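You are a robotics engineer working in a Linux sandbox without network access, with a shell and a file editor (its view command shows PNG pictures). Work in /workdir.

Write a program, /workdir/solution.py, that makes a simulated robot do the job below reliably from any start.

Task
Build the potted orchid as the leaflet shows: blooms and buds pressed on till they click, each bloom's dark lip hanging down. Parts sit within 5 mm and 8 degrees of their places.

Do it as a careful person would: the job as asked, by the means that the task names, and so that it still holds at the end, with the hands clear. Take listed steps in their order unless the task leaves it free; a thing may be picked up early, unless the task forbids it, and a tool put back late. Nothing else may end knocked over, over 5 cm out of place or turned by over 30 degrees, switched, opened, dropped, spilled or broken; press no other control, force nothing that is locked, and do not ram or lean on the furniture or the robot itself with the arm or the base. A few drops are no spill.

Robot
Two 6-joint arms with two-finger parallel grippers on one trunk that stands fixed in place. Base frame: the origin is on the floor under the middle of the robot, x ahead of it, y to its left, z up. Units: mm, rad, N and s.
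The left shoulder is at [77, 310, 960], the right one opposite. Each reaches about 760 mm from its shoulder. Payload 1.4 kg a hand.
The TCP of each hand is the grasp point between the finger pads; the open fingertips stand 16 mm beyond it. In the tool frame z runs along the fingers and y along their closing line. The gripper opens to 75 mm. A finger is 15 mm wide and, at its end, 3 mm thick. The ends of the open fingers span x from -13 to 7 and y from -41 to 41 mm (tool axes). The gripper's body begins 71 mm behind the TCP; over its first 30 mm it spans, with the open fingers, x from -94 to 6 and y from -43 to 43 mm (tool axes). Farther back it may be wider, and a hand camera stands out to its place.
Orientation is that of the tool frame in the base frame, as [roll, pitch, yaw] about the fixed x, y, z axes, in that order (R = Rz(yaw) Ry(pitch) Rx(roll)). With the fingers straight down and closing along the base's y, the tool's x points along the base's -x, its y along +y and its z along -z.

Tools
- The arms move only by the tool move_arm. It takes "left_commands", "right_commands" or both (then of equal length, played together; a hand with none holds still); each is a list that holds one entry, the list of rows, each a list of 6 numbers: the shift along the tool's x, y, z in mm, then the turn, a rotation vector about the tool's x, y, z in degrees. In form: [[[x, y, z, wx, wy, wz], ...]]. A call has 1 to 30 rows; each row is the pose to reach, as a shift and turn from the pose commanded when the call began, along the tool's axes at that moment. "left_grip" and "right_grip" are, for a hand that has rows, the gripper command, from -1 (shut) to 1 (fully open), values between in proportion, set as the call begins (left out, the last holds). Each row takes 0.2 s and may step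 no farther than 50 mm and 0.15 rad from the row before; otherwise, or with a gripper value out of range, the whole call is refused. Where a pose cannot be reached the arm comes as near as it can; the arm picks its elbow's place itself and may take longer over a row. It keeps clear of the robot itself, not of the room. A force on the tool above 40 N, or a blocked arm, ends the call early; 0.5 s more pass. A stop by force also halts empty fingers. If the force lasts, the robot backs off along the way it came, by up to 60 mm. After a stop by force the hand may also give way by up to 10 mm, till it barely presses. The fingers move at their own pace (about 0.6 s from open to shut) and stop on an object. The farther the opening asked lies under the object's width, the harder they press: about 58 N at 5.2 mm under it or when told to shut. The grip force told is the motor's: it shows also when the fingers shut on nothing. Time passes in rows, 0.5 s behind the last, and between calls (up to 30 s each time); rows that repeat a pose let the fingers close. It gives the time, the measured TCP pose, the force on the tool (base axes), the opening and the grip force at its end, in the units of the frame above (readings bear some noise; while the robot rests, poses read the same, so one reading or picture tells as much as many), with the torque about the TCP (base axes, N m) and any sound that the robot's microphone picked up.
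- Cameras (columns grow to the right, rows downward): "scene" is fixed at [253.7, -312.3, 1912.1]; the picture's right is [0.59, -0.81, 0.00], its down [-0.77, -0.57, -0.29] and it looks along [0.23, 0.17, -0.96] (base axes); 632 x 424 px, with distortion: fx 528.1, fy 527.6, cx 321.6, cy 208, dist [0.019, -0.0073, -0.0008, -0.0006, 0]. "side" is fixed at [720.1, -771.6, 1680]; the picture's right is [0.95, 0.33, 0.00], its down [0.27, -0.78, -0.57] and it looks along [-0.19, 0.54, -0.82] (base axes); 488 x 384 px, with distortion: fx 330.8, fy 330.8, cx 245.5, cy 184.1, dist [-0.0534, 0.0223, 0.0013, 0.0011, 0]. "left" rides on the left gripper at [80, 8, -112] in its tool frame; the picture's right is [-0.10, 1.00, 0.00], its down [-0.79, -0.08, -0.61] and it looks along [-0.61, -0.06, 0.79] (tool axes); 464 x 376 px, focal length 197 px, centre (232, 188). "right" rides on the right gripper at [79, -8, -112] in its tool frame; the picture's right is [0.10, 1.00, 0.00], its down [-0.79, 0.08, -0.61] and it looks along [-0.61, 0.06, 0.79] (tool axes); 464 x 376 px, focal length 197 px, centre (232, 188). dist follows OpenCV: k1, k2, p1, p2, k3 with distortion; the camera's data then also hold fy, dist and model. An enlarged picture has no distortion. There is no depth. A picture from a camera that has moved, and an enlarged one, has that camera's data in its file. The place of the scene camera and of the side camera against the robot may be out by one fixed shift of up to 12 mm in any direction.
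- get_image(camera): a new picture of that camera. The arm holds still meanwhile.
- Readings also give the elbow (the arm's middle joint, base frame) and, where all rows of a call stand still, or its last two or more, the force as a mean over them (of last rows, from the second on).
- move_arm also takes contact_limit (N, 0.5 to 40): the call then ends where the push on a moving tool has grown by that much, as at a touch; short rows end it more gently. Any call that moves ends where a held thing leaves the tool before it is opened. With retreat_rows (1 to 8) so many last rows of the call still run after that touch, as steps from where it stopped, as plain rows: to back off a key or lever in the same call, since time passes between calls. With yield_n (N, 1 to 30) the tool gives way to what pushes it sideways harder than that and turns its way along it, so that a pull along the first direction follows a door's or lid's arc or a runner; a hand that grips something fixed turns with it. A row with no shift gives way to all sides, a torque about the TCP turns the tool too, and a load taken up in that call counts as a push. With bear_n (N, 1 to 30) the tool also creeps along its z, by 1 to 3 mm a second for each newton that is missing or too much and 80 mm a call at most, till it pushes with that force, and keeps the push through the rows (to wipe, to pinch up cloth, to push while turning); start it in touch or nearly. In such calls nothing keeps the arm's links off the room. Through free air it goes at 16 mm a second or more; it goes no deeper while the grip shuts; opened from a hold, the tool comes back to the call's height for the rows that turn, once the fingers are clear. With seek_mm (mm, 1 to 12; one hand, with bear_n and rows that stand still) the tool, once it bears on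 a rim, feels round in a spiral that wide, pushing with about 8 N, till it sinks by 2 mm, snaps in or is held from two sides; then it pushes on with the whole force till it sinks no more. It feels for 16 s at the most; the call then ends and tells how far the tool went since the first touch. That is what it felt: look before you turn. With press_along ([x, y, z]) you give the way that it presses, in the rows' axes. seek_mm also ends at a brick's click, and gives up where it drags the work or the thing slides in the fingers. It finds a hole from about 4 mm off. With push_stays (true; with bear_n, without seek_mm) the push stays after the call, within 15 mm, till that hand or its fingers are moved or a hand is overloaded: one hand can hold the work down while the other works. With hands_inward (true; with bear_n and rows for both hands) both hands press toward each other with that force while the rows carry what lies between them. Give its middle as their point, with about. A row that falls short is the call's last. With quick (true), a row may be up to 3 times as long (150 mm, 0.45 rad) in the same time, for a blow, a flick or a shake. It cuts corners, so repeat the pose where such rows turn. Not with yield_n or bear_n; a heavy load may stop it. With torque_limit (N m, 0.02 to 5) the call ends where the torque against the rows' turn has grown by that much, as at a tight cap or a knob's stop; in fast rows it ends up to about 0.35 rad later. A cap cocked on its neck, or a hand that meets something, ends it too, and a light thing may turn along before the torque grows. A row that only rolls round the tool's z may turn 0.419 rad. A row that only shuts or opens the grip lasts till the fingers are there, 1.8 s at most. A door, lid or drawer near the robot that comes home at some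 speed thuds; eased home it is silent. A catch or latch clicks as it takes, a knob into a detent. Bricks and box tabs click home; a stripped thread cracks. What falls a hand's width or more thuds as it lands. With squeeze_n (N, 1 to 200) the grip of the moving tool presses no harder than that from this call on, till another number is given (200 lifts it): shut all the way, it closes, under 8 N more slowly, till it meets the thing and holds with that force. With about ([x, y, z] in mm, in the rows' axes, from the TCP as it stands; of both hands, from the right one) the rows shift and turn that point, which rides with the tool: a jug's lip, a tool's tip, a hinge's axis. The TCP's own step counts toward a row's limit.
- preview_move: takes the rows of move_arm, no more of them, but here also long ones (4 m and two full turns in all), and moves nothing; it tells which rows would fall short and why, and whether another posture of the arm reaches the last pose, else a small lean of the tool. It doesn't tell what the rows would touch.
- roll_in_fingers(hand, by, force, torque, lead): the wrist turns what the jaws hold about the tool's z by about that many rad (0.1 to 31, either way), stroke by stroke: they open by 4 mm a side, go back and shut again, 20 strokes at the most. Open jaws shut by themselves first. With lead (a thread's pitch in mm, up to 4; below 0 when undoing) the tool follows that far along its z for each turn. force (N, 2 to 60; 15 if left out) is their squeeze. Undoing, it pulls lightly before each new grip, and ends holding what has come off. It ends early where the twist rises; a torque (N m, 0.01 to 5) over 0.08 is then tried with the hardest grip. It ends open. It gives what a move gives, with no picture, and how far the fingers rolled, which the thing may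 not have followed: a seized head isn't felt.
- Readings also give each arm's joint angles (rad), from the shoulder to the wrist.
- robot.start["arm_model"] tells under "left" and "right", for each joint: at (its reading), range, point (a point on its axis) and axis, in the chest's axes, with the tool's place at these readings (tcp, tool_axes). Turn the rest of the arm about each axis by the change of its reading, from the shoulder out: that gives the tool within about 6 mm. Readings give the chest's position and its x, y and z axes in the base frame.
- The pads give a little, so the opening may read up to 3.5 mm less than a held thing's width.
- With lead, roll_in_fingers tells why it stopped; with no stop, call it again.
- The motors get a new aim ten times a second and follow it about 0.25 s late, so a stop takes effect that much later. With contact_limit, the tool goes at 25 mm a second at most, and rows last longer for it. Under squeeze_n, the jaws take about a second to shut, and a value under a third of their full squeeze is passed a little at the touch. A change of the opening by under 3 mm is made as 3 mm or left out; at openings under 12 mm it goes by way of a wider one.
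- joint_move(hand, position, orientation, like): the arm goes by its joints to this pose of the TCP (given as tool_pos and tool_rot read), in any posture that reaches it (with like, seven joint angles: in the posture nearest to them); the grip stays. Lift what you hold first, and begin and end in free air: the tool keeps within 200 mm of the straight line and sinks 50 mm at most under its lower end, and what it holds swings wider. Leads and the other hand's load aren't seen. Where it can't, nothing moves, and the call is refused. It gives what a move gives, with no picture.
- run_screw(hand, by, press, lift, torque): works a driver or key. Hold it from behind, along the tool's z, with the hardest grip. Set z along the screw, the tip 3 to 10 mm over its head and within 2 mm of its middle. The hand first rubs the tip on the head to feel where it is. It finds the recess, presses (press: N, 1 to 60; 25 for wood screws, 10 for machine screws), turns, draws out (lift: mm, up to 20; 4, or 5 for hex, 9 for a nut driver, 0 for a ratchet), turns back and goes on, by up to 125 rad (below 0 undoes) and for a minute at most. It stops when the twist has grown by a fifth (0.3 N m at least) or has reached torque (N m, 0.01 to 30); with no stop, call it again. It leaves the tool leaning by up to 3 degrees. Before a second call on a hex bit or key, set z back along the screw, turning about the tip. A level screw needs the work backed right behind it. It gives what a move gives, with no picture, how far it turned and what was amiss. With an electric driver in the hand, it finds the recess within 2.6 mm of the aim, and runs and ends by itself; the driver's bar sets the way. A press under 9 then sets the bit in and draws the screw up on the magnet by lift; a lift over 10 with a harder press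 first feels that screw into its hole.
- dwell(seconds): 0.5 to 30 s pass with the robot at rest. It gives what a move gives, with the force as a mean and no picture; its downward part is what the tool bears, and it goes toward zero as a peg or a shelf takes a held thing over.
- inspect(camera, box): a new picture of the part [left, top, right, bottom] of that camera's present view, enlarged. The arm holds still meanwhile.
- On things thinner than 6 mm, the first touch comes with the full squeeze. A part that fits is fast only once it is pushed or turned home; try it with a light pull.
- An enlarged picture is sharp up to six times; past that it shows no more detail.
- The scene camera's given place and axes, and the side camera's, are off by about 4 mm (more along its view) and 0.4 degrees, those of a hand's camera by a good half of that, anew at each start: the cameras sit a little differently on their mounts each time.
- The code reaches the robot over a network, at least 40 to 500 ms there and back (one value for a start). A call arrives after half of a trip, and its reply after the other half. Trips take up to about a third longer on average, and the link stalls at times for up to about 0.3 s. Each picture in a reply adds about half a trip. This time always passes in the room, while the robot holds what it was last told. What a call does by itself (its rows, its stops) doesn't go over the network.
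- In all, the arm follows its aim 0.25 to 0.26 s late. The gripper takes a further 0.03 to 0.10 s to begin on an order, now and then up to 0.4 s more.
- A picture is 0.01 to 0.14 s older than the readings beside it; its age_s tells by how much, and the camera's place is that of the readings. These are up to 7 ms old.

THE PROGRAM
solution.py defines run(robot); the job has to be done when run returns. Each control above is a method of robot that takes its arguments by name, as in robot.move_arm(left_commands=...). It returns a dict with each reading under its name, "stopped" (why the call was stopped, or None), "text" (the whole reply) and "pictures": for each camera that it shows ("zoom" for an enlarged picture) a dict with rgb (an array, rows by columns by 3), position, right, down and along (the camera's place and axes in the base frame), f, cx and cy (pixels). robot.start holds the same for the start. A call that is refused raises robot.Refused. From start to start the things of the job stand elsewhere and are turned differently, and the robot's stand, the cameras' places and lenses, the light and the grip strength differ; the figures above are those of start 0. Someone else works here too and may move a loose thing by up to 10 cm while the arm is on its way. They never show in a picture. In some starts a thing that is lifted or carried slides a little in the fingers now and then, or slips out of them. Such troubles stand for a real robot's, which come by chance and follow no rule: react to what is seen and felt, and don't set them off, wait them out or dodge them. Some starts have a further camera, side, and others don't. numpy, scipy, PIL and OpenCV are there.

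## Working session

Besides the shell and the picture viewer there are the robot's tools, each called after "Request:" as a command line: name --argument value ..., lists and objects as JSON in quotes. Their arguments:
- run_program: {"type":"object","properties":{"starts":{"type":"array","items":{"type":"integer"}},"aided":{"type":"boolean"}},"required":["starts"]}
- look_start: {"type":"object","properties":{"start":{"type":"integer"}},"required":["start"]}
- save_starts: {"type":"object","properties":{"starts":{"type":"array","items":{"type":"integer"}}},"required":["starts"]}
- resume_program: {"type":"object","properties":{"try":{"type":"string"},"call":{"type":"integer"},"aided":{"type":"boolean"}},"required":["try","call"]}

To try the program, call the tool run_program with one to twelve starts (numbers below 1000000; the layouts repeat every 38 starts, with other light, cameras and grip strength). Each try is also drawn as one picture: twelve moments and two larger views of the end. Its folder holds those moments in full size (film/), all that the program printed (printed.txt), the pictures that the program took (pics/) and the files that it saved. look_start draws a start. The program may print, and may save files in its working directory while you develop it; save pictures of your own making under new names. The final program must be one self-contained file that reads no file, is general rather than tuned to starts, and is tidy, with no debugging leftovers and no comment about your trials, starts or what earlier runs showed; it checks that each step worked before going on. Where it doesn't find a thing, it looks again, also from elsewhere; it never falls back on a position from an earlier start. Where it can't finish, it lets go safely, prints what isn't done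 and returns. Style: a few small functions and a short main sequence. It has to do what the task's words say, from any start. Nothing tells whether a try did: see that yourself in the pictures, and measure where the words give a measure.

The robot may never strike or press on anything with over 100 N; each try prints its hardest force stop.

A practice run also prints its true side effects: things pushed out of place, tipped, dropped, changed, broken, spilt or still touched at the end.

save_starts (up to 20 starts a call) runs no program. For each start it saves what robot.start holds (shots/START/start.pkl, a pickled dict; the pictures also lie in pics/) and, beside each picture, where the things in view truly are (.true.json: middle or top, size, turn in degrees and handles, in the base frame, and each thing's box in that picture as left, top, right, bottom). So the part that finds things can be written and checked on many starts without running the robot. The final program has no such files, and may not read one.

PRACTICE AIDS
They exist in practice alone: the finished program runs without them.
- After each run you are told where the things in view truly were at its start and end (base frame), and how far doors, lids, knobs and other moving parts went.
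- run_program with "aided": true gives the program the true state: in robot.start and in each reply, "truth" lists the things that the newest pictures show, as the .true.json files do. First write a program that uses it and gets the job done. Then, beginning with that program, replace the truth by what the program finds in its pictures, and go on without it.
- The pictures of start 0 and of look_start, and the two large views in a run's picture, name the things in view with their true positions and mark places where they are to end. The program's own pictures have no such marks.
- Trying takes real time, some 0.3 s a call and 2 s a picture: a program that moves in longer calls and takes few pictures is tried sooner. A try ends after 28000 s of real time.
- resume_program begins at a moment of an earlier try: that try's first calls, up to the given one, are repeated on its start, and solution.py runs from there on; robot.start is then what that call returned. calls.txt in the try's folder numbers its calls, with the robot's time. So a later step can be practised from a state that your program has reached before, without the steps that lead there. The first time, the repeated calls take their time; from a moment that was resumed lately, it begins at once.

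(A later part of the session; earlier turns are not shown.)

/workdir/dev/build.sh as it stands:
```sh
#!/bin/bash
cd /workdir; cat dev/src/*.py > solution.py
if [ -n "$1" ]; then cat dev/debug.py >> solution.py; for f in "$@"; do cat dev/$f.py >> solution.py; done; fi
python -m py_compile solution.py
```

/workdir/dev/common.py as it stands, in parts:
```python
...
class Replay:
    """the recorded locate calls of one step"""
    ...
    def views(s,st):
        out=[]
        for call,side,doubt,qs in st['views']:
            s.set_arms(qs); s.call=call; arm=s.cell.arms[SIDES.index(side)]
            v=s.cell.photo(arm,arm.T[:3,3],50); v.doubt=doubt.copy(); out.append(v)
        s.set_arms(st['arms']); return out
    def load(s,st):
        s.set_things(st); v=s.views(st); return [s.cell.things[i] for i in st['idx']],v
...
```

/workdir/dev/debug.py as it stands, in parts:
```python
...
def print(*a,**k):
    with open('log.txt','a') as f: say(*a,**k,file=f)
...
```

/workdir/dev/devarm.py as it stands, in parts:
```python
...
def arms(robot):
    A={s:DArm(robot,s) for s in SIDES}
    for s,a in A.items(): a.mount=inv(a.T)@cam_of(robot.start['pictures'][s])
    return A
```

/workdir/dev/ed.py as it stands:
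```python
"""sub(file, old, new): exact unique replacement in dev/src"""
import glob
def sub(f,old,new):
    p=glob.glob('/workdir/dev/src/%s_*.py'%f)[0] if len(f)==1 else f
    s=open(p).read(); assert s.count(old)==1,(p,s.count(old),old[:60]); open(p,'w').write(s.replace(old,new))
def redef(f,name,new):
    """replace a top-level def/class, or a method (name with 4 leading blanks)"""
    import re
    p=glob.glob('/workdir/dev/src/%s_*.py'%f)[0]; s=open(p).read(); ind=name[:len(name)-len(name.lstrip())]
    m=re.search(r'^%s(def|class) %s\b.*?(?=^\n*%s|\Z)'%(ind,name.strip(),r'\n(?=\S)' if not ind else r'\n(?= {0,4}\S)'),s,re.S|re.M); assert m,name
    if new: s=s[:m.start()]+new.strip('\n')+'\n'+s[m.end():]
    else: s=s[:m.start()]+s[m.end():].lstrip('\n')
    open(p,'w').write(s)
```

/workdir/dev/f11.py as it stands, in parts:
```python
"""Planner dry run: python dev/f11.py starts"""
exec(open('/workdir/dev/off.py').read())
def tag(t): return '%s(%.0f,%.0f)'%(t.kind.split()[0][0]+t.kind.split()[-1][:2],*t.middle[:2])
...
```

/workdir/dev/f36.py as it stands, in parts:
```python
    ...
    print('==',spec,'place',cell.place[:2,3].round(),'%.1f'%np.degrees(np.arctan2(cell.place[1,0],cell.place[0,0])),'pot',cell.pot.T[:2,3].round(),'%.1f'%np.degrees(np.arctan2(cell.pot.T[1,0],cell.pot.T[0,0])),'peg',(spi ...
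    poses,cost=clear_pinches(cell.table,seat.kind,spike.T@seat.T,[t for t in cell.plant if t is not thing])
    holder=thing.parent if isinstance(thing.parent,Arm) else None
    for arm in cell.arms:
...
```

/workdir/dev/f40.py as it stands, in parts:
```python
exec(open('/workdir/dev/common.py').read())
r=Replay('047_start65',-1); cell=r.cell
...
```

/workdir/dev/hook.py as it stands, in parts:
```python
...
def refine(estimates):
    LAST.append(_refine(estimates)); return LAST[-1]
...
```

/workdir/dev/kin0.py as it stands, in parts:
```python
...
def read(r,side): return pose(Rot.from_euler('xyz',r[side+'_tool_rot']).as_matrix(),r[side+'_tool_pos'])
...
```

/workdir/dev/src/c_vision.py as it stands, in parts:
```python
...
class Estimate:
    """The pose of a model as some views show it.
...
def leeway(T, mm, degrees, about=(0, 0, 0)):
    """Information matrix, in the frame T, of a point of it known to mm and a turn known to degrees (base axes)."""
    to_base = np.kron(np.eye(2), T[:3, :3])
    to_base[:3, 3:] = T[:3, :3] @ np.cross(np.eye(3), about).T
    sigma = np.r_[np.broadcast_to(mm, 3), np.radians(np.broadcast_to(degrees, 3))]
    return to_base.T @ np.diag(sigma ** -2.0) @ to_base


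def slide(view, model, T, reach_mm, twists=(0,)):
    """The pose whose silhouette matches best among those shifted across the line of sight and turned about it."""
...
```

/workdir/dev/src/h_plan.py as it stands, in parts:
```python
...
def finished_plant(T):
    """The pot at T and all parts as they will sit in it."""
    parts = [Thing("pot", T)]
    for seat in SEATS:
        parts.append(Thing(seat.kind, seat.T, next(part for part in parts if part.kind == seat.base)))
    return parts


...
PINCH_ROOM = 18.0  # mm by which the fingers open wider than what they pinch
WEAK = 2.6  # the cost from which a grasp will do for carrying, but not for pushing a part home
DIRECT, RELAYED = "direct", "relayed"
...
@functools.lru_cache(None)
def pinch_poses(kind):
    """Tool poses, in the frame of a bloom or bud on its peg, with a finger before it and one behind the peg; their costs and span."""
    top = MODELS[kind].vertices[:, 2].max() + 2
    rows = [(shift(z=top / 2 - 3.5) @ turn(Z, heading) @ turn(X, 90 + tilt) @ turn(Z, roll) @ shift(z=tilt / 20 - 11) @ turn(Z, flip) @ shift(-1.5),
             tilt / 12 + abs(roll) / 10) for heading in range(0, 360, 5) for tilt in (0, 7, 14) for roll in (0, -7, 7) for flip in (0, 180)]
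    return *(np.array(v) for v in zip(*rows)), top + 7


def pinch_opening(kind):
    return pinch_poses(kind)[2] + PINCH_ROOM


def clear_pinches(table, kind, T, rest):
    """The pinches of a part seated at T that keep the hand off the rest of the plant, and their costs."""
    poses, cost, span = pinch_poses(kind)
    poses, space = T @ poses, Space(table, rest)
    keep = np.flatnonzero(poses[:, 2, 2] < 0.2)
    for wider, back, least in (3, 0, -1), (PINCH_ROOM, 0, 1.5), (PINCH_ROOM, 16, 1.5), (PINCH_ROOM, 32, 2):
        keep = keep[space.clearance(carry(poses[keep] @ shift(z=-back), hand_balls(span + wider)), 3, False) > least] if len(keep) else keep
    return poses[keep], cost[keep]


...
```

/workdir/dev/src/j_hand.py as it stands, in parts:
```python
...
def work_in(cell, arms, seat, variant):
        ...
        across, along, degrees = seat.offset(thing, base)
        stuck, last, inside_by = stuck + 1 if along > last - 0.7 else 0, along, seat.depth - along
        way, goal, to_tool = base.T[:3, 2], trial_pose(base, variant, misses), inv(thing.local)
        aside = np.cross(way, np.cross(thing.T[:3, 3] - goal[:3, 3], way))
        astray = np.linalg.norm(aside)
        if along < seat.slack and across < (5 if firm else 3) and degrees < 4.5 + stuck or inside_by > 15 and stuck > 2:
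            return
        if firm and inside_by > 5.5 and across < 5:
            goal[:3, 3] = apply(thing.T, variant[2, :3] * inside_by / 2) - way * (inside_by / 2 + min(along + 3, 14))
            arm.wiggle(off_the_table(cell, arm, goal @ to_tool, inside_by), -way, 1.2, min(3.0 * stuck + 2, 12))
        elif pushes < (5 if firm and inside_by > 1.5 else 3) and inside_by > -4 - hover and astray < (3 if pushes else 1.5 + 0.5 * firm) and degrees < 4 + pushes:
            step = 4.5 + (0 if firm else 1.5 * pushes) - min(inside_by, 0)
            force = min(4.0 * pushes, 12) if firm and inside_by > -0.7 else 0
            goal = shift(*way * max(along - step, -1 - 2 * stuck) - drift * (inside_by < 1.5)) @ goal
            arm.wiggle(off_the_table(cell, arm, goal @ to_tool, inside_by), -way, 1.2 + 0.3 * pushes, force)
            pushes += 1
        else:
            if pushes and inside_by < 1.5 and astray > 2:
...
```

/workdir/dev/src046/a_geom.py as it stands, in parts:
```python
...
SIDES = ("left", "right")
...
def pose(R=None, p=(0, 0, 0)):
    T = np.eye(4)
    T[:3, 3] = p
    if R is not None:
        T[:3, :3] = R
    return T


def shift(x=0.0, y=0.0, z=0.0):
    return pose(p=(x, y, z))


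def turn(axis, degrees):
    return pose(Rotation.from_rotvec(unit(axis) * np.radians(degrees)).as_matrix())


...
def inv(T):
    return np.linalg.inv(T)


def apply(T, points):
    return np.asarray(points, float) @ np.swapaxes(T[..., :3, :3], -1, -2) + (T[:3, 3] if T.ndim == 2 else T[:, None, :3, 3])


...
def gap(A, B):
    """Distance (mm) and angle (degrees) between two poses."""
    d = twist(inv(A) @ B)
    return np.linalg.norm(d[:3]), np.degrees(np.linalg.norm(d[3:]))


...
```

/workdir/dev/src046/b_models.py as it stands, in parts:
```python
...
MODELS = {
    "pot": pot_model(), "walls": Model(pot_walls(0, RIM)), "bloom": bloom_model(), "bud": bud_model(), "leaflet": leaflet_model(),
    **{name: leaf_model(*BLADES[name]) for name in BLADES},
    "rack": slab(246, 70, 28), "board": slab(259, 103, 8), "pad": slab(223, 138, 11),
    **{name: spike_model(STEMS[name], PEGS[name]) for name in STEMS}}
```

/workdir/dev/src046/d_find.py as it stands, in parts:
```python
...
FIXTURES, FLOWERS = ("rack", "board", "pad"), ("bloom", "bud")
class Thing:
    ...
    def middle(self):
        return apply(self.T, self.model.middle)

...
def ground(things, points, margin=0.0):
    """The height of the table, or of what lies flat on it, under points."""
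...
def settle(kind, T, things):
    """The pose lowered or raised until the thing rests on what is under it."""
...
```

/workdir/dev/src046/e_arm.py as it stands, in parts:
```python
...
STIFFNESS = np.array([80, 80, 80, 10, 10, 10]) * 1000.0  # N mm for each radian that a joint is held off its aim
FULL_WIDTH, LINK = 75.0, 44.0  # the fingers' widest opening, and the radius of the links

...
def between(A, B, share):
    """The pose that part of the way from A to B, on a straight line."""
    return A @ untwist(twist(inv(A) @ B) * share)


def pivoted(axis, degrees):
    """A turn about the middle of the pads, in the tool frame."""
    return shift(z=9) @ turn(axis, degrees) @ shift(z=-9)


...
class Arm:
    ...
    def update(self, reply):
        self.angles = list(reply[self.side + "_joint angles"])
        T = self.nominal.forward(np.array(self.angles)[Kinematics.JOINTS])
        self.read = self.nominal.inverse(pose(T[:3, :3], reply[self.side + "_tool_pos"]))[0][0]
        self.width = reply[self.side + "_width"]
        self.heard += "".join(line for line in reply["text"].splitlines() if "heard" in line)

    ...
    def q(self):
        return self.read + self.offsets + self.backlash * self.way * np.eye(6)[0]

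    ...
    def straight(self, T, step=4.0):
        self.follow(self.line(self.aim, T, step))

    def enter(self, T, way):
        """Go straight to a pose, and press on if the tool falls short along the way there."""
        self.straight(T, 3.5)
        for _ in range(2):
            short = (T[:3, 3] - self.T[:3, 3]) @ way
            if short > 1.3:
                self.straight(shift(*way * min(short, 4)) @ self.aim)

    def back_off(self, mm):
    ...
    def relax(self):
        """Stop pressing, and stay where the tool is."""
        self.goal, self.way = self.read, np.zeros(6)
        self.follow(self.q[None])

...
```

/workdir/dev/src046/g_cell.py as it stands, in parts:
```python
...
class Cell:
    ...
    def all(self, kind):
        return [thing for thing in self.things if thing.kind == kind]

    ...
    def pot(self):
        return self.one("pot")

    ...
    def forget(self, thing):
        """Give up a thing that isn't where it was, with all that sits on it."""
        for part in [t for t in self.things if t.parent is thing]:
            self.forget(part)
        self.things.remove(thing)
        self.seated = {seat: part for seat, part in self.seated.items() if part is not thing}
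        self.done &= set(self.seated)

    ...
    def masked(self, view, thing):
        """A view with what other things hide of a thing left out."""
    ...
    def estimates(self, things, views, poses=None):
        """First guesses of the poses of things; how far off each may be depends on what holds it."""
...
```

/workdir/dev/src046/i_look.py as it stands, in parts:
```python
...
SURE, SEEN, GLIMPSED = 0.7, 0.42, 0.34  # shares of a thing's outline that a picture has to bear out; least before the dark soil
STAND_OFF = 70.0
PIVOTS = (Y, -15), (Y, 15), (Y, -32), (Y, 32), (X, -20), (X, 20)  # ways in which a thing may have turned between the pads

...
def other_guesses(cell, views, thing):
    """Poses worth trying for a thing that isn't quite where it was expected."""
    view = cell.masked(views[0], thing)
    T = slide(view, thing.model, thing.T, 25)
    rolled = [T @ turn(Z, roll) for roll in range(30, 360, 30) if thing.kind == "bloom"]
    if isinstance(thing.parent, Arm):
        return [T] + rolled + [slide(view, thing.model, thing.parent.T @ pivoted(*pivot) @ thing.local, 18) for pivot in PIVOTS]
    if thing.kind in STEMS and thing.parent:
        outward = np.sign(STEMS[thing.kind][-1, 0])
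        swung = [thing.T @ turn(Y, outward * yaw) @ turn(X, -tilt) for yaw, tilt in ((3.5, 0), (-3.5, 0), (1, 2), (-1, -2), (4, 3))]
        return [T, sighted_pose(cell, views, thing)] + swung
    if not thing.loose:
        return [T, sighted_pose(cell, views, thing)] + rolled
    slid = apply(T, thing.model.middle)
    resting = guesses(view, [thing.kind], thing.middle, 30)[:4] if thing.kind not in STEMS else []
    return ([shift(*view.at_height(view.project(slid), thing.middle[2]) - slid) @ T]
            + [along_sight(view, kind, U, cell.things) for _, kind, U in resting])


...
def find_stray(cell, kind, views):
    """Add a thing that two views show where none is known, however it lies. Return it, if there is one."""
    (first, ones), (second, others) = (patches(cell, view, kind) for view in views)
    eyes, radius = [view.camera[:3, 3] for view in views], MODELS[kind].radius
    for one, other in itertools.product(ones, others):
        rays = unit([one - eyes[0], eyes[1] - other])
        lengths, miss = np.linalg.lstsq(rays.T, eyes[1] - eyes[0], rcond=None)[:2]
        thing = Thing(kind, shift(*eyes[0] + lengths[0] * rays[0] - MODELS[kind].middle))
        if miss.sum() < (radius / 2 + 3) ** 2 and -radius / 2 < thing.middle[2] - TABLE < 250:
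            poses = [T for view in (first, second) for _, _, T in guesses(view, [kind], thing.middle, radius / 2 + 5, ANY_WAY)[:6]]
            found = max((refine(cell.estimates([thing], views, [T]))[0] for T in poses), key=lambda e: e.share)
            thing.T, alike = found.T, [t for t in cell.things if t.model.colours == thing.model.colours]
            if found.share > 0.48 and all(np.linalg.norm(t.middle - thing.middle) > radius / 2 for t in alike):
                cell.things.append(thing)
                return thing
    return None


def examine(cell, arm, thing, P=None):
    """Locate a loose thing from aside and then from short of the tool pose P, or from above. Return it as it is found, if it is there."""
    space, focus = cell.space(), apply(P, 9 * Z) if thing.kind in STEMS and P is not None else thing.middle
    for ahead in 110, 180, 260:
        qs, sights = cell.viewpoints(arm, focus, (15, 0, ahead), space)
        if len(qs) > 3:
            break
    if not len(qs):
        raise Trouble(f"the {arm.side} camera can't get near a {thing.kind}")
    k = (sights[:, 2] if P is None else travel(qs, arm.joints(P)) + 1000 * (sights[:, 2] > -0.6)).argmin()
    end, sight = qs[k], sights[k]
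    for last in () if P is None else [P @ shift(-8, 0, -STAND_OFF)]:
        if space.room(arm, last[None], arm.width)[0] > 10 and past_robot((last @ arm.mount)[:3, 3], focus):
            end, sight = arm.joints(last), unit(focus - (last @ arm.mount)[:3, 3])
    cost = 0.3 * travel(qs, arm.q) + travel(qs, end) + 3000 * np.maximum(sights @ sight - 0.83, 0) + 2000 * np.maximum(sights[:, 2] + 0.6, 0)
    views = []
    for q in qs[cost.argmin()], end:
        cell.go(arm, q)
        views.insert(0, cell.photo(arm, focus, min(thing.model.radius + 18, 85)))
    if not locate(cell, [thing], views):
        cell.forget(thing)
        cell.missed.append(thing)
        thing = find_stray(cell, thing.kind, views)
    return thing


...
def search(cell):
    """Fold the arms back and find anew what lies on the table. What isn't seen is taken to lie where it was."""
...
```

View /tmp/m.png

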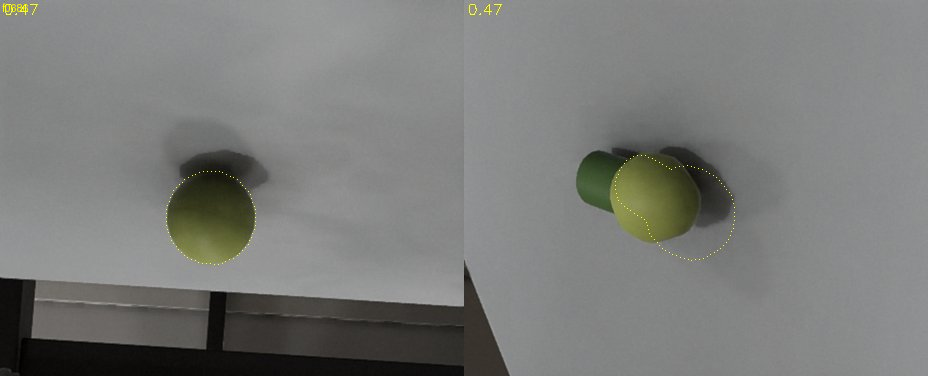

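```bash
cd /workdir; export OMP_NUM_THREADS=1 OPENBLAS_NUM_THREADS=1; cat > /tmp/e.py <<'E'
import sys; sys.path.insert(0,'/workdir/dev')
from ed import *
sub('i','''STAND_OFF = 70.0
''','''AGREED = 0.25  # the share under which one of two views shows that a thing was moved between them
STAND_OFF = 70.0
''')
sub('i','''        return [T] + rolled + [slide(view, thing.model, thing.parent.T @ pivoted(*pivot) @ thing.local, 18) for pivot in PIVOTS]
''','''        pivots = PIVOTS[:4] if "leaf" in thing.kind and len(views) > 1 else PIVOTS
        return [T] + rolled + [slide(view, thing.model, thing.parent.T @ pivoted(*pivot) @ thing.local, 18) for pivot in pivots]
''')
sub('i','''            if found.share > 0.48 and all(''','''            if found.share > 0.48 and found.worst > AGREED and all(''')
sub('i','''def examine(cell, arm, thing, P=None):''','''def locate_fixtures(cell, thing, views):
    """Set the poses of the boards, pads or rack that a thing lies beside, if some views of the thing show them."""
    for fixture in [t for t in cell.things if ground([t], thing.skin, 30).max() > ground([t], thing.middle[None], -10)[0]]:
        prior = leeway(fixture.T, (4, 4, 2), (0.1, 0.1, 1), apply(inv(fixture.T), thing.middle))
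        found, = refine([Estimate(fixture.model, fixture.T, prior, [cell.masked(view, fixture) for view in views])])
        if found.share > 0.5:
            fixture.T = settle(fixture.kind, found.T, cell.things)


def examine(cell, arm, thing, P=None):''')
sub('i','''        thing = find_stray(cell, thing.kind, views)
    return thing
''','''        return find_stray(cell, thing.kind, views)
    found, = refine(cell.estimates([thing], views))
    if found.worst < AGREED:
        cell.forget(thing)
        return None
    thing.T = found.T
    if thing.kind in FLOWERS:
        locate_fixtures(cell, thing, views)
    return thing
''')
sub('e','''        self.width = reply[self.side + "_width"]
''','''        self.width, self.pressed = reply[self.side + "_width"], np.linalg.norm(reply[self.side + "_contact_force"]) > PRESSED
''')
sub('e','''FULL_WIDTH, LINK =''','''PRESSED = 22.0  # N from which a force reading is more than the joints' friction
FULL_WIDTH, LINK =''')
sub('e','''        """Go straight to a pose, and press on if the tool falls short along the way there."""''','''        """Go straight to a pose. If the tool falls short along the way there, press on, unless it has met something."""''')
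sub('e','''            if short > 1.3:
                self.straight(shift(*way * min(short, 4)) @ self.aim)
''','''            if short > 1.3 and not self.pressed:
                self.straight(shift(*way * min(short, 4)) @ self.aim)
        if self.pressed:
            self.relax()
''')
sub('j','''            goal[:3, 3] = apply(thing.T, variant[2, :3] * inside_by / 2) - way * (inside_by / 2 + min(along + 3, 14))
''','''            goal, sunk = between(thing.T, goal, 5 / max(degrees, 5)), variant[2, :3] * inside_by / 2
            goal = shift(*apply(thing.T, sunk) - apply(goal, sunk) - way * min(along + 3, 14)) @ goal
''')
redef('h','pinch_poses','''
def pinch_poses(kind):
    """Tool poses, in the frame of a bloom or bud on its peg, with a finger before it and one behind the peg; their costs and span."""
    top, rows = MODELS[kind].vertices[:, 2].max() + 2, []
    for heading, tilt, roll, flip in itertools.product(range(0, 360, 5), (0, 7, 14, -7, 21), (0, -7, 7, -14, 14), (0, 180)):
        T = shift(z=top / 2 - 3.5) @ turn(Z, heading) @ turn(X, 90 + tilt) @ turn(Z, roll) @ shift(z=tilt / 20 - 11) @ turn(Z, flip)
        slanted = abs(tilt - 7) > 7 or abs(roll) > 7
        rows.append((T @ shift(0.8 if abs(roll) > 7 else -1.5), abs(tilt) / 12 + abs(roll) / 10 + SLANTED * slanted))
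    return *(np.array(v) for v in zip(*rows)), top + 7
''')
sub('h','''def clear_pinches(table, kind, T, rest):
    """The pinches of a part seated at T that keep the hand off the rest of the plant, and their costs."""''','''def clear_pinches(table, kind, T, rest, most=SLANTED):
    """The pinches of a part seated at T that keep the hand off the rest of the plant, and their costs, which stay under most."""''')
sub('h','''np.flatnonzero(poses[:, 2, 2] < 0.2)''','''np.flatnonzero((poses[:, 2, 2] < 0.2) & (cost < most))''')
sub('h','''WEAK = 2.6''','''SLANTED = 2.0  # the cost from which a pinch is so slanted that no plan counts on it
WEAK = 2.6''')
sub('j','''[t for t in cell.plant if t is not thing])
    cost, arm, k''','''[t for t in cell.plant if t is not thing], np.inf)
    cost, arm, k''')
E
python /tmp/e.py; grep -n "lru_cache(None)" -A1 dev/src/h_plan.py; cat dev/f11.py | head -40; grep -h " enter " runs/04[57]_*/log.txt | python -c "
import sys,re,numpy as np
F=[]
for l in sys.stdin:
    m=re.search(r'F \[(.*)\]',l); F.append((np.linalg.norm(eval(m.group(1))),l.strip()[:120]))
F.sort(); print(len(F)); [print('%.0f'%f,l) for f,l in F[-22:]]"
```

```text
119:grasps_of = functools.lru_cache(None)(Grasps)
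120-
--
388:@functools.lru_cache(None)
389-def pinch_poses(kind):
"""Planner dry run: python dev/f11.py starts"""
exec(open('/workdir/dev/off.py').read())
def tag(t): return '%s(%.0f,%.0f)'%(t.kind.split()[0][0]+t.kind.split()[-1][:2],*t.middle[:2])
def move_aside(cell,thing,st):
    if st is None:
        if best_grasp(cell,thing,None)[0]<np.inf: print('[nostopover %s]'%tag(thing),end=' '); return False
        if not (w:=choose_rake(cell,thing)): print('[stuck %s]'%tag(thing),end=' '); return False
        arm,P,s=w; print('[rake %s %s t%.0f]'%(tag(thing),arm.side[0],angle(P[:3,2],-Z)),end=' '); thing.T=shift(*s*0.8)@thing.T; return True
    c,arm,k=best_grasp(cell,thing,st)
    print('[%s %s%.1f>%.0f,%.0f]'%(tag(thing),arm.side[0],c,*apply(st.poses[0],thing.model.middle)[:2]),end=' '); thing.T=st.poses[0]; return True
def pick_up(cell,thing,goal,relayed):
    c,arm,k=best_grasp(cell,thing,goal,relayed=relayed); g=grasps_of(thing.kind)
    if c==np.inf: print('!lost',end=''); return None
    arm.held=thing; thing.parent=arm; thing.local=inv(g.T[k]); arm.width=g.width[k]; print('%s%.1f'%(arm.side[0],c),end=''); return arm
def hand_over(cell,arm,goal):
    try: T,k2=find_meeting(cell,arm,goal); print('{a%.0f}'%angle(inv(arm.held.local)[:3,2],grasps_of(arm.held.kind).T[k2][:3,2]),end='')
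    except Trouble: print('!!meet',end='')
    return arm
for n in map(int,sys.argv[1:]):
    cell=offline(n); t0=time.time()
    if cell.pot.T[0,0]<0: cell.pot.T=cell.pot.T@turn(Z,180)
    place=cell.place=cached_place(cell,n); track=pot_track(cell.pot.T,place)
    shoved=[r for r in cell.all("rack") if (ground([r],track)>TABLE).any()]; track=np.concatenate([track]+[p[ground(shoved,p)==TABLE] for p in (r.skin-SHOVE*X for r in shoved)]); print('shove'*len(shoved),'START',n,cell.pot.T[:2,3].round(),place[:2,3].round(),end=' ')
    for tr in track,np.zeros((0,3)):
      try: clear_away(cell,tr)
      except Trouble as e: print('!!',e,end=' ')
      cell.pot.T=place; print('|',end=' ')
      for r in shoved if len(tr) else ():
        for t in cell.things:
            if t.loose and ground([r],t.T[None,:3,3])[0]>TABLE: t.T=shift(-35)@t.T
        r.T=shift(-35)@r.T
    for seat in (SEATS[1::-1] if place[1,3]>0 else SEATS[:2])+SEATS[2:]:
        goal=seat_station(cell,seat,[x for x in cell.things if x.parent or x.kind=='pot'])
        loose=[x for x in cell.all(seat.kind) if x.loose]
        if not loose: continue
        print(' %d%s:'%(SEATS.index(seat),'*'*(seat.base!='pot' and not goal.pinches)),end='')
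        try: arm=fetch(cell,seat.kind,goal); thing=arm.held; arm.held=None; arm.width=75
        except Trouble as e: print('!!',e,end=' '); thing=loose[0]
        thing.parent=cell.all(seat.base)[0]; thing.local=seat.T
    print(' time %.0f'%(time.time()-t0),flush=True)
440
15 [183|479] enter right  miss [-0.7  0.4  1.1] 0.2deg F [-14.2, -4.4, 3.0]
15 [192|498] enter right  miss [6.7 1.5 2.8] 1.5deg F [-9.1, -11.8, 3.6]
15 [1418|3075] enter left  miss [ 2.3  1.5 -2. ] 0.7deg F [-11.1, 10.6, -1.6]
16 [815|1771] enter right  miss [-0.4 -0.2 -1.1] 0.2deg F [-12.4, -8.6, -4.1]
16 [1247|2859] enter left  miss [0.3 0.7 1.4] 0.2deg F [-15.5, 3.1, 2.1]
16 [93|266] enter left  miss [-0.6 -1.7  2.9] 0.7deg F [-10.3, 10.4, 6.5]
17 [688|1423] enter left  miss [-3.1  0.2  1.9] 1.5deg F [-8.5, -1.5, 14.1]
17 [962|2321] enter left  miss [-0.5  1.  -1.5] 0.2deg F [-9.0, 14.0, 2.3]
17 [737|1508] enter right  miss [-2.7 -0.7 -1.1] 0.6deg F [-13.0, -9.8, -4.6]
17 [443|955] enter left  miss [ 1.  -0.3  1.6] 0.2deg F [-16.4, 0.4, 4.3]
17 [1355|3520] enter left  miss [ 0.  -0.1 -0.3] 0.3deg F [-10.2, 13.3, -4.5]
18 [278|750] enter right  miss [ 0.7 -0.3 -0.2] 0.1deg F [-16.0, -6.8, 3.6]
18 [271|754] enter right  miss [-0.1 -0.9 -0.9] 0.1deg F [-16.9, -4.3, 3.4]
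18 [1087|2465] enter right  miss [ 1.7 -1.3  1.8] 0.5deg F [-17.5, -1.9, 4.3]
18 [1033|2350] enter right  miss [ 0.3 -0.2  0.5] 0.4deg F [-11.2, -14.2, 3.0]
18 [1215|2621] enter left  miss [-0.6 -0.2 -1. ] 0.4deg F [-11.4, 13.7, -4.5]
19 [471|1019] enter left  miss [-0.6 -1.   1.2] 0.5deg F [-4.9, -5.1, 17.9]
20 [1041|2519] enter right  miss [-1.8  0.1  1.3] 0.8deg F [-15.0, 0.0, 13.2]
21 [1081|2648] enter left  miss [-6.8 -1.   1.2] 2.4deg F [-12.3, 2.0, 16.3]
23 [1224|3265] enter left  miss [-2.  -0.8  1.7] 1.6deg F [-13.9, -7.5, 16.3]
29 [1177|3149] enter left  miss [-5.  -2.8  2.7] 3.2deg F [-14.3, -10.9, 23.2]
38 [1201|3211] enter left  miss [-4.6 -1.7  0.8] 1.1deg F [-20.5, -11.9, 29.9]
```

```bash
cd /workdir; export OMP_NUM_THREADS=1 OPENBLAS_NUM_THREADS=1; cat > dev/f41.py <<'E'
"""examine offline with recorded views"""
exec(open('/workdir/dev/common.py').read())
for run in sys.argv[1:]:
    r=Replay(run,-1); cell=r.cell; out=[]
    for st in r.states:
        if 'examine' not in st['stack']: continue
        (thing,),views=r.load(st); q=views[::-1]; fx=[(t,t.T) for t in cell.things if t.kind in FIXTURES]
        ph=cell.photo; cell.photo=lambda *a: q.pop(0); cell.go=lambda *a: None
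        arm=cell.arms[SIDES.index(st['views'][0][1])]
        got=examine(cell,arm,thing); del cell.photo
        out.append('%d %s %s %s'%(st['n'],thing.kind,'%.1f/%.1f'%gap(got.T,st['after'][0]) if got else 'NONE',[round(gap(t.T,T)[0],1) for t,T in fx if gap(t.T,T)[0]>0] or ''))
    print(run,'; '.join(out))
t=time.time(); print(len(pinch_poses('bud')[0]),time.time()-t)
pl=finished_plant(cell.pot.T)
for most in 2,np.inf: t=time.time(); print(len(clear_pinches(cell.table,'bud',pl[12].T,pl[:12],most)[0]),time.time()-t)
E
python dev/f41.py 047_start65 047_start28 047_start63 2>&1 | tail; grep -n "def restore" -A14 dev/debug.py; grep -n "class Counted" -A25 dev/debug.py
```

```text
047_start65 62 long leaf 0.2/0.1 [np.float64(0.0), np.float64(0.0), np.float64(0.0), np.float64(0.0)]; 86 long leaf 0.1/0.4 [np.float64(0.0), np.float64(0.0), np.float64(0.0), np.float64(0.0), np.float64(0.0)]; 104 short spike 0.0/0.0 [np.float64(0.0), np.float64(0.0), np.float64(0.0), np.float64(0.0), np.float64(0.0)]; 151 long leaf 0.2/0.1 [np.float64(0.0), np.float64(0.0), np.float64(0.0), np.float64(0.0), np.float64(0.0)]; 197 long leaf 0.1/0.1 [np.float64(0.0), np.float64(0.0), np.float64(0.0), np.float64(0.0), np.float64(0.0)]; 248 short leaf 0.1/0.1 [np.float64(0.0), np.float64(0.0), np.float64(0.0), np.float64(0.0), np.float64(0.0)]; 270 short leaf 0.3/0.1 [np.float64(0.0), np.float64(0.0), np.float64(0.0), np.float64(0.0), np.float64(0.0)]; 308 short leaf 0.1/0.1 [np.float64(0.0), np.float64(0.0), np.float64(0.0), np.float64(0.0), np.float64(0.0)]; 326 short leaf 0.1/0.0 [np.float64(0.0), np.float64(0.0), np.float64(0.0), np.float64(0.0), np.float64(0.0)]; 358 tall spike 0.2/0.0 [np.float64(0.0), np.float64(0.0), np.float64(0.0), np.float64(0.0), np.float64(0.0)]; 400 bloom 0.1/0.0 [np.float64(0.0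), np.float64(0.0), np.float64(0.0), np.float64(0.0), np.float64(0.0)]; 445 bloom 0.1/0.0 [np.float64(0.0), np.float64(0.0), np.float64(0.0), np.float64(8.1), np.float64(0.0)]; 490 bloom 0.1/0.0 [np.float64(0.0), np.float64(0.0), np.float64(0.0), np.float64(0.0), np.float64(0.0)]; 535 bloom 0.1/0.0 [np.float64(0.0), np.float64(0.0), np.float64(0.0), np.float64(0.0), np.float64(0.0)]; 581 bloom 0.1/0.0 [np.float64(0.0), np.float64(0.0), np.float64(0.0), np.float64(6.5), np.float64(0.0)]; 634 bloom 0.1/0.0 [np.float64(0.0), np.float64(0.0), np.float64(5.7), np.float64(0.0), np.float64(0.0)]; 686 bud 8.3/8.6 [np.float64(0.0), np.float64(0.0), np.float64(0.0), np.float64(0.0), np.float64(0.0)]; 709 bud 0.0/0.4 [np.float64(0.0), np.float64(0.0), np.float64(0.0), np.float64(0.0), np.float64(0.0)]; 730 bud 0.1/0.6 [np.float64(0.0), np.float64(0.0), np.float64(0.0), np.float64(0.0), np.float64(0.0)]; 774 short spike 0.1/0.0 [np.float64(0.0), np.float64(0.0), np.float64(0.0), np.float64(0.0), np.float64(0.0)]; 853 bloom 0.0/0.0 [np.float64(0.0), np.float64(0.0), np.float64(0.0), np.float64(3.7), np.float64(0.0)]; 910 bloom 0.2/0.0 [np.float64(0.0), np.float64(0.0), np.float64(3.6), np.float64(0.0), np.float64(0.0)]; 956 bloom 0.2/0.0 [np.float64(0.0), np.float64(0.0), np.float64(0.0), np.float64(0.0), np.float64(0.0)]; 977 bloom 0.0/0.0 [np.float64(0.0), np.float64(0.0), np.float64(0.0), np.float64(0.0), np.float64(0.0)]; 1033 bloom 0.1/0.0 [np.float64(1.1), np.float64(0.0), np.float64(0.7), np.float64(0.0), np.float64(0.0)]; 1125 bloom 0.1/0.0 [np.float64(0.0), np.float64(0.0), np.float64(0.0), np.float64(0.0), np.float64(0.0)]; 1145 bloom 0.0/0.0 [np.float64(0.0), np.float64(0.0), np.float64(0.0), np.float64(0.0), np.float64(0.0)]; 1191 bud 0.0/1.0 [np.float64(0.0), np.float64(0.0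), np.float64(0.0), np.float64(0.0), np.float64(0.0)]
047_start28 66 short leaf 0.2/0.4 [np.float64(0.0), np.float64(0.0), np.float64(0.0)]; 85 long leaf 0.2/0.1 [np.float64(0.0), np.float64(0.0), np.float64(0.0)]; 148 long leaf 0.3/0.1 [np.float64(0.0), np.float64(0.0), np.float64(0.0)]; 185 long leaf 0.1/0.1 [np.float64(0.0), np.float64(0.0), np.float64(0.0)]; 229 short leaf 0.4/0.4 [np.float64(0.0), np.float64(0.0), np.float64(0.0)]; 266 short leaf 0.2/0.1 [np.float64(0.0), np.float64(0.0), np.float64(0.0)]; 306 tall spike 0.1/0.1 [np.float64(0.0), np.float64(0.0), np.float64(0.0)]; 424 bloom 0.1/0.0 [np.float64(0.0), np.float64(0.0), np.float64(0.0)]; 467 bloom 0.1/0.0 [np.float64(0.0), np.float64(0.0), np.float64(0.0)]; 524 bloom 0.1/0.0 [np.float64(0.0), np.float64(0.0), np.float64(3.0), np.float64(0.0)]; 570 bloom 0.1/0.0 [np.float64(0.0), np.float64(0.0), np.float64(0.0)]; 615 bloom 0.1/0.0 [np.float64(0.0), np.float64(0.0), np.float64(0.0)]; 658 bloom 0.1/0.0 [np.float64(0.0), np.float64(5.2), np.float64(0.0)]; 703 bud 0.3/2.1 [np.float64(0.0), np.float64(0.0), np.float64(0.0)]; 754 short spike 0.1/0.0 [np.float64(0.0), np.float64(0.0), np.float64(0.0)]; 831 bloom 0.0/0.0 [np.float64(0.0), np.float64(4.5), np.float64(0.0)]; 852 bloom 0.0/0.0 [np.float64(0.0), np.float64(0.0), np.float64(0.0)]; 908 bloom 0.0/0.0 [np.float64(0.0), np.float64(0.0), np.float64(0.0)]; 929 bloom 0.0/0.0 [np.float64(0.0), np.float64(0.0), np.float64(0.0)]; 975 bloom 0.1/0.0 [np.float64(0.0), np.float64(0.0), np.float64(0.0)]; 996 bloom 0.2/0.0 [np.float64(0.0), np.float64(0.0), np.float64(0.0)]; 1051 bloom 0.1/0.0 [np.float64(0.0), np.float64(0.0), np.float64(0.0)]; 1097 bloom 0.1/0.0 [np.float64(0.8), np.float64(0.0), np.float64(0.0)]; 1122 bloom 0.1/0.0 [np.float64(0.0), np.float64(0.0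), np.float64(0.0)]; 1171 bud 0.1/1.5 [np.float64(0.0), np.float64(0.0), np.float64(5.1), np.float64(0.0)]; 1194 bud 0.1/0.6 [np.float64(0.0), np.float64(0.0), np.float64(5.0), np.float64(0.0)]; 1217 bud 0.1/1.3 [np.float64(0.0), np.float64(0.0), np.float64(4.7), np.float64(0.0)]
047_start63 65 bloom 0.1/0.0 [np.float64(0.0), np.float64(0.0), np.float64(0.0)]; 86 short leaf 0.1/0.1 [np.float64(0.0), np.float64(0.0), np.float64(0.0)]; 161 long leaf 0.1/0.1 [np.float64(0.0), np.float64(0.0), np.float64(0.0), np.float64(0.0)]; 178 long leaf 0.1/0.1 [np.float64(0.0), np.float64(0.0), np.float64(0.0), np.float64(0.0)]; 226 long leaf 0.2/0.0 [np.float64(0.0), np.float64(0.0), np.float64(0.0), np.float64(0.0)]; 245 long leaf 0.1/0.1 [np.float64(0.0), np.float64(0.0), np.float64(0.0), np.float64(0.0)]; 282 short leaf 0.4/0.1 [np.float64(0.0), np.float64(0.0), np.float64(0.0), np.float64(0.0)]; 321 short leaf 0.1/0.1 [np.float64(0.0), np.float64(0.0), np.float64(0.0), np.float64(0.0)]; 342 short leaf 0.2/0.1 [np.float64(0.0), np.float64(0.0), np.float64(0.0), np.float64(0.0)]; 394 tall spike 0.1/0.0 [np.float64(0.0), np.float64(0.0), np.float64(0.0), np.float64(0.0)]; 465 bloom 0.2/0.0 [np.float64(0.0), np.float64(5.8), np.float64(0.0), np.float64(0.0)]; 528 bloom 0.1/0.0 [np.float64(0.0), np.float64(0.0), np.float64(0.0), np.float64(0.0)]; 577 bloom 0.1/0.0 [np.float64(0.0), np.float64(0.0), np.float64(0.0), np.float64(0.0)]; 621 bloom 0.2/0.0 [np.float64(0.0), np.float64(0.0), np.float64(0.0), np.float64(0.0)]; 664 bloom 0.2/0.0 [np.float64(0.0), np.float64(7.7), np.float64(0.0), np.float64(0.0)]; 709 bloom 0.1/0.0 [np.float64(0.0), np.float64(0.0), np.float64(4.8), np.float64(3.3)]; 758 bud 0.0/0.7 [np.float64(0.0), np.float64(0.0), np.float64(0.0), np.float64(0.0)]; 779 bud 0.1/0.5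 [np.float64(0.0), np.float64(0.0), np.float64(0.0), np.float64(0.0)]; 827 short spike 0.0/0.0 [np.float64(0.0), np.float64(0.0), np.float64(0.0), np.float64(0.0)]; 877 bloom 0.2/0.0 [np.float64(0.0), np.float64(0.0), np.float64(0.0), np.float64(0.0)]; 899 bloom 0.0/0.0 [np.float64(0.0), np.float64(0.0), np.float64(0.0), np.float64(0.0)]; 947 bloom NONE [np.float64(0.0), np.float64(0.0), np.float64(0.0), np.float64(0.0)]; 974 bloom 0.1/0.0 [np.float64(0.0), np.float64(0.0), np.float64(0.0), np.float64(0.0)]; 996 bloom 0.1/0.0 [np.float64(0.0), np.float64(0.0), np.float64(0.0), np.float64(0.0)]; 1055 bloom 0.1/0.0 [np.float64(0.0), np.float64(0.0), np.float64(7.3), np.float64(0.0)]; 1080 bloom 0.1/0.0 [np.float64(0.0), np.float64(0.0), np.float64(0.0), np.float64(0.0)]; 1245 bloom 0.2/0.0 [np.float64(0.0), np.float64(5.7), np.float64(0.0), np.float64(0.0)]; 1287 bloom 0.2/0.0 [np.float64(0.0), np.float64(0.0), np.float64(0.0), np.float64(0.0)]; 1343 bloom 1.1/0.3 [np.float64(0.0), np.float64(0.0), np.float64(0.0), np.float64(0.0)]; 1359 bloom 0.4/0.1 [np.float64(0.0), np.float64(0.0), np.float64(0.0), np.float64(0.0)]; 1375 bloom 0.4/0.1 [np.float64(0.0), np.float64(0.0), np.float64(0.0), np.float64(0.0)]; 1391 bloom 0.4/0.4 [np.float64(0.0), np.float64(0.0), np.float64(0.0), np.float64(0.0)]; 1407 bloom 0.7/0.2 [np.float64(0.0), np.float64(0.0), np.float64(0.0), np.float64(0.0)]; 1423 bloom 0.4/0.1 [np.float64(0.0), np.float64(0.0), np.float64(0.0), np.float64(0.0)]; 1439 bloom 0.4/0.1 [np.float64(0.0), np.float64(0.0), np.float64(0.0), np.float64(0.0)]; 1455 bloom 1.0/0.3 [np.float64(0.0), np.float64(0.0), np.float64(0.0), np.float64(0.0)]; 1462 bud 0.4/3.3 [np.float64(0.0), np.float64(0.0), np.float64(0.0), np.float64(0.0)]; 1484 bud 0.1/0.6 [np.float64(0.0), np.float64(0.0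), np.float64(0.0), np.float64(0.0)]; 1635 bloom 0.0/0.0 [np.float64(0.0), np.float64(0.0), np.float64(0.0), np.float64(0.0)]; 1651 bloom 0.3/0.1 [np.float64(0.0), np.float64(0.0), np.float64(0.0), np.float64(0.0)]; 1667 bloom 0.6/0.1 [np.float64(0.0), np.float64(0.0), np.float64(0.0), np.float64(0.0)]; 1683 bloom 1.0/0.2 [np.float64(0.0), np.float64(0.0), np.float64(0.0), np.float64(0.0)]; 1699 bloom 0.5/0.1 [np.float64(0.0), np.float64(0.0), np.float64(0.0), np.float64(0.0)]
3600 0.219193696975708
477 0.26215291023254395
1315 0.7506814002990723
36:def restore(path,robot=None):
37-    r=robot and Counted(robot)
38-    class U(pickle.Unpickler):
39-        def persistent_load(s,p): return globals()[p[1]] if p[0]=='c' else r if p[0]=='r' else MODELS[p[1]] if p[0]=='m' else SEATS[p[1]]
40-    cell=U(open(path,'rb')).load()
41-    if r: r.n=cell.n
42-    return cell
43-def overlay(estimates,j):
44-    view=estimates[0].views[j]; img=np.clip(view.rgb*150,0,255).astype(np.uint8).copy()
45-    for e,col in zip(estimates,((255,255,0),(0,255,255),(255,0,0))):
46-        a,n,c=outline(e.views[j],e.model,e.T,4)
47-        for x,y in np.round(e.views[j].project(apply(e.T,a))).astype(int):
48-            if 0<=x<img.shape[1] and 0<=y<img.shape[0]: img[y,x]=col
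49-    cv2.putText(img,' '.join('%.2f'%e.share for e in estimates),(3,14),0,0.5,(255,255,0),1)
50-    return img
10:class Counted:
11-    def __init__(s,robot,n=0): s.r=robot; s.n=n; s.start=robot.start; s.Refused=robot.Refused; s.truth=robot.start.get('truth'); s.last=robot.start; s.pics=0; R[0]=s
12-    def __getattr__(s,name):
13-        def f(**k):
14-            r=getattr(s.r,name)(**k); s.n+=1; s.last=r if 't' in r and name!='inspect' else s.last; s.pics+=name=='inspect'
15-            if r.get('truth') and r['pictures']: s.truth=r['truth']
16-            for line in r['text'].split('\n'):
17-                if name!='inspect' and not line.startswith(('t:','left_','right_','chest')) and 'joints allow' not in line and 'stops so far' not in line and line.strip(): print('  [%d] TXT'%s.n,line[:200])
18-            return r
19-        return f
20-R=[None]
21-class _P(pickle.Pickler):
22-    def persistent_id(s,o):
23-        if isinstance(o,type) and globals().get(o.__name__) is o and not o.__module__.startswith(('scipy','numpy','PIL')): return ('c',o.__name__)
24-        if isinstance(o,Counted): return ('r',0)
25-        if isinstance(o,Model):
26-            for k,m in MODELS.items():
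27-                if m is o: return ('m',k)
28-        if isinstance(o,Seat): return ('s',SEATS.index(o))
29-def checkpoint(cell,name,extra=None):
30-    cell.extra=extra; cell.n=cell.robot.n; lenses=cell.lenses
31-    cell.lenses={k:dict(v,rgb=np.zeros((*v['rgb'].shape[:2],0),np.uint8)) for k,v in lenses.items()}
32-    with open(name+'.pkl','wb') as f: _P(f).dump(cell)
33-    cell.lenses=lenses
34-    print('CHECKPOINT',name,'call',cell.n,'t',round(cell.robot.last['t']),'pics',cell.robot.pics,'cpu',round(time.process_time()),'real',round(time.time()-T00))
35-T00=time.time()
```

```bash
cd /workdir; dev/build.sh states hook; rm -rf dev/src048; cp -r dev/src dev/src048; df -h /workdir | tail -1; nproc
```

```text
/dev/vda        252G  2.9G   79G   4% /
2
```

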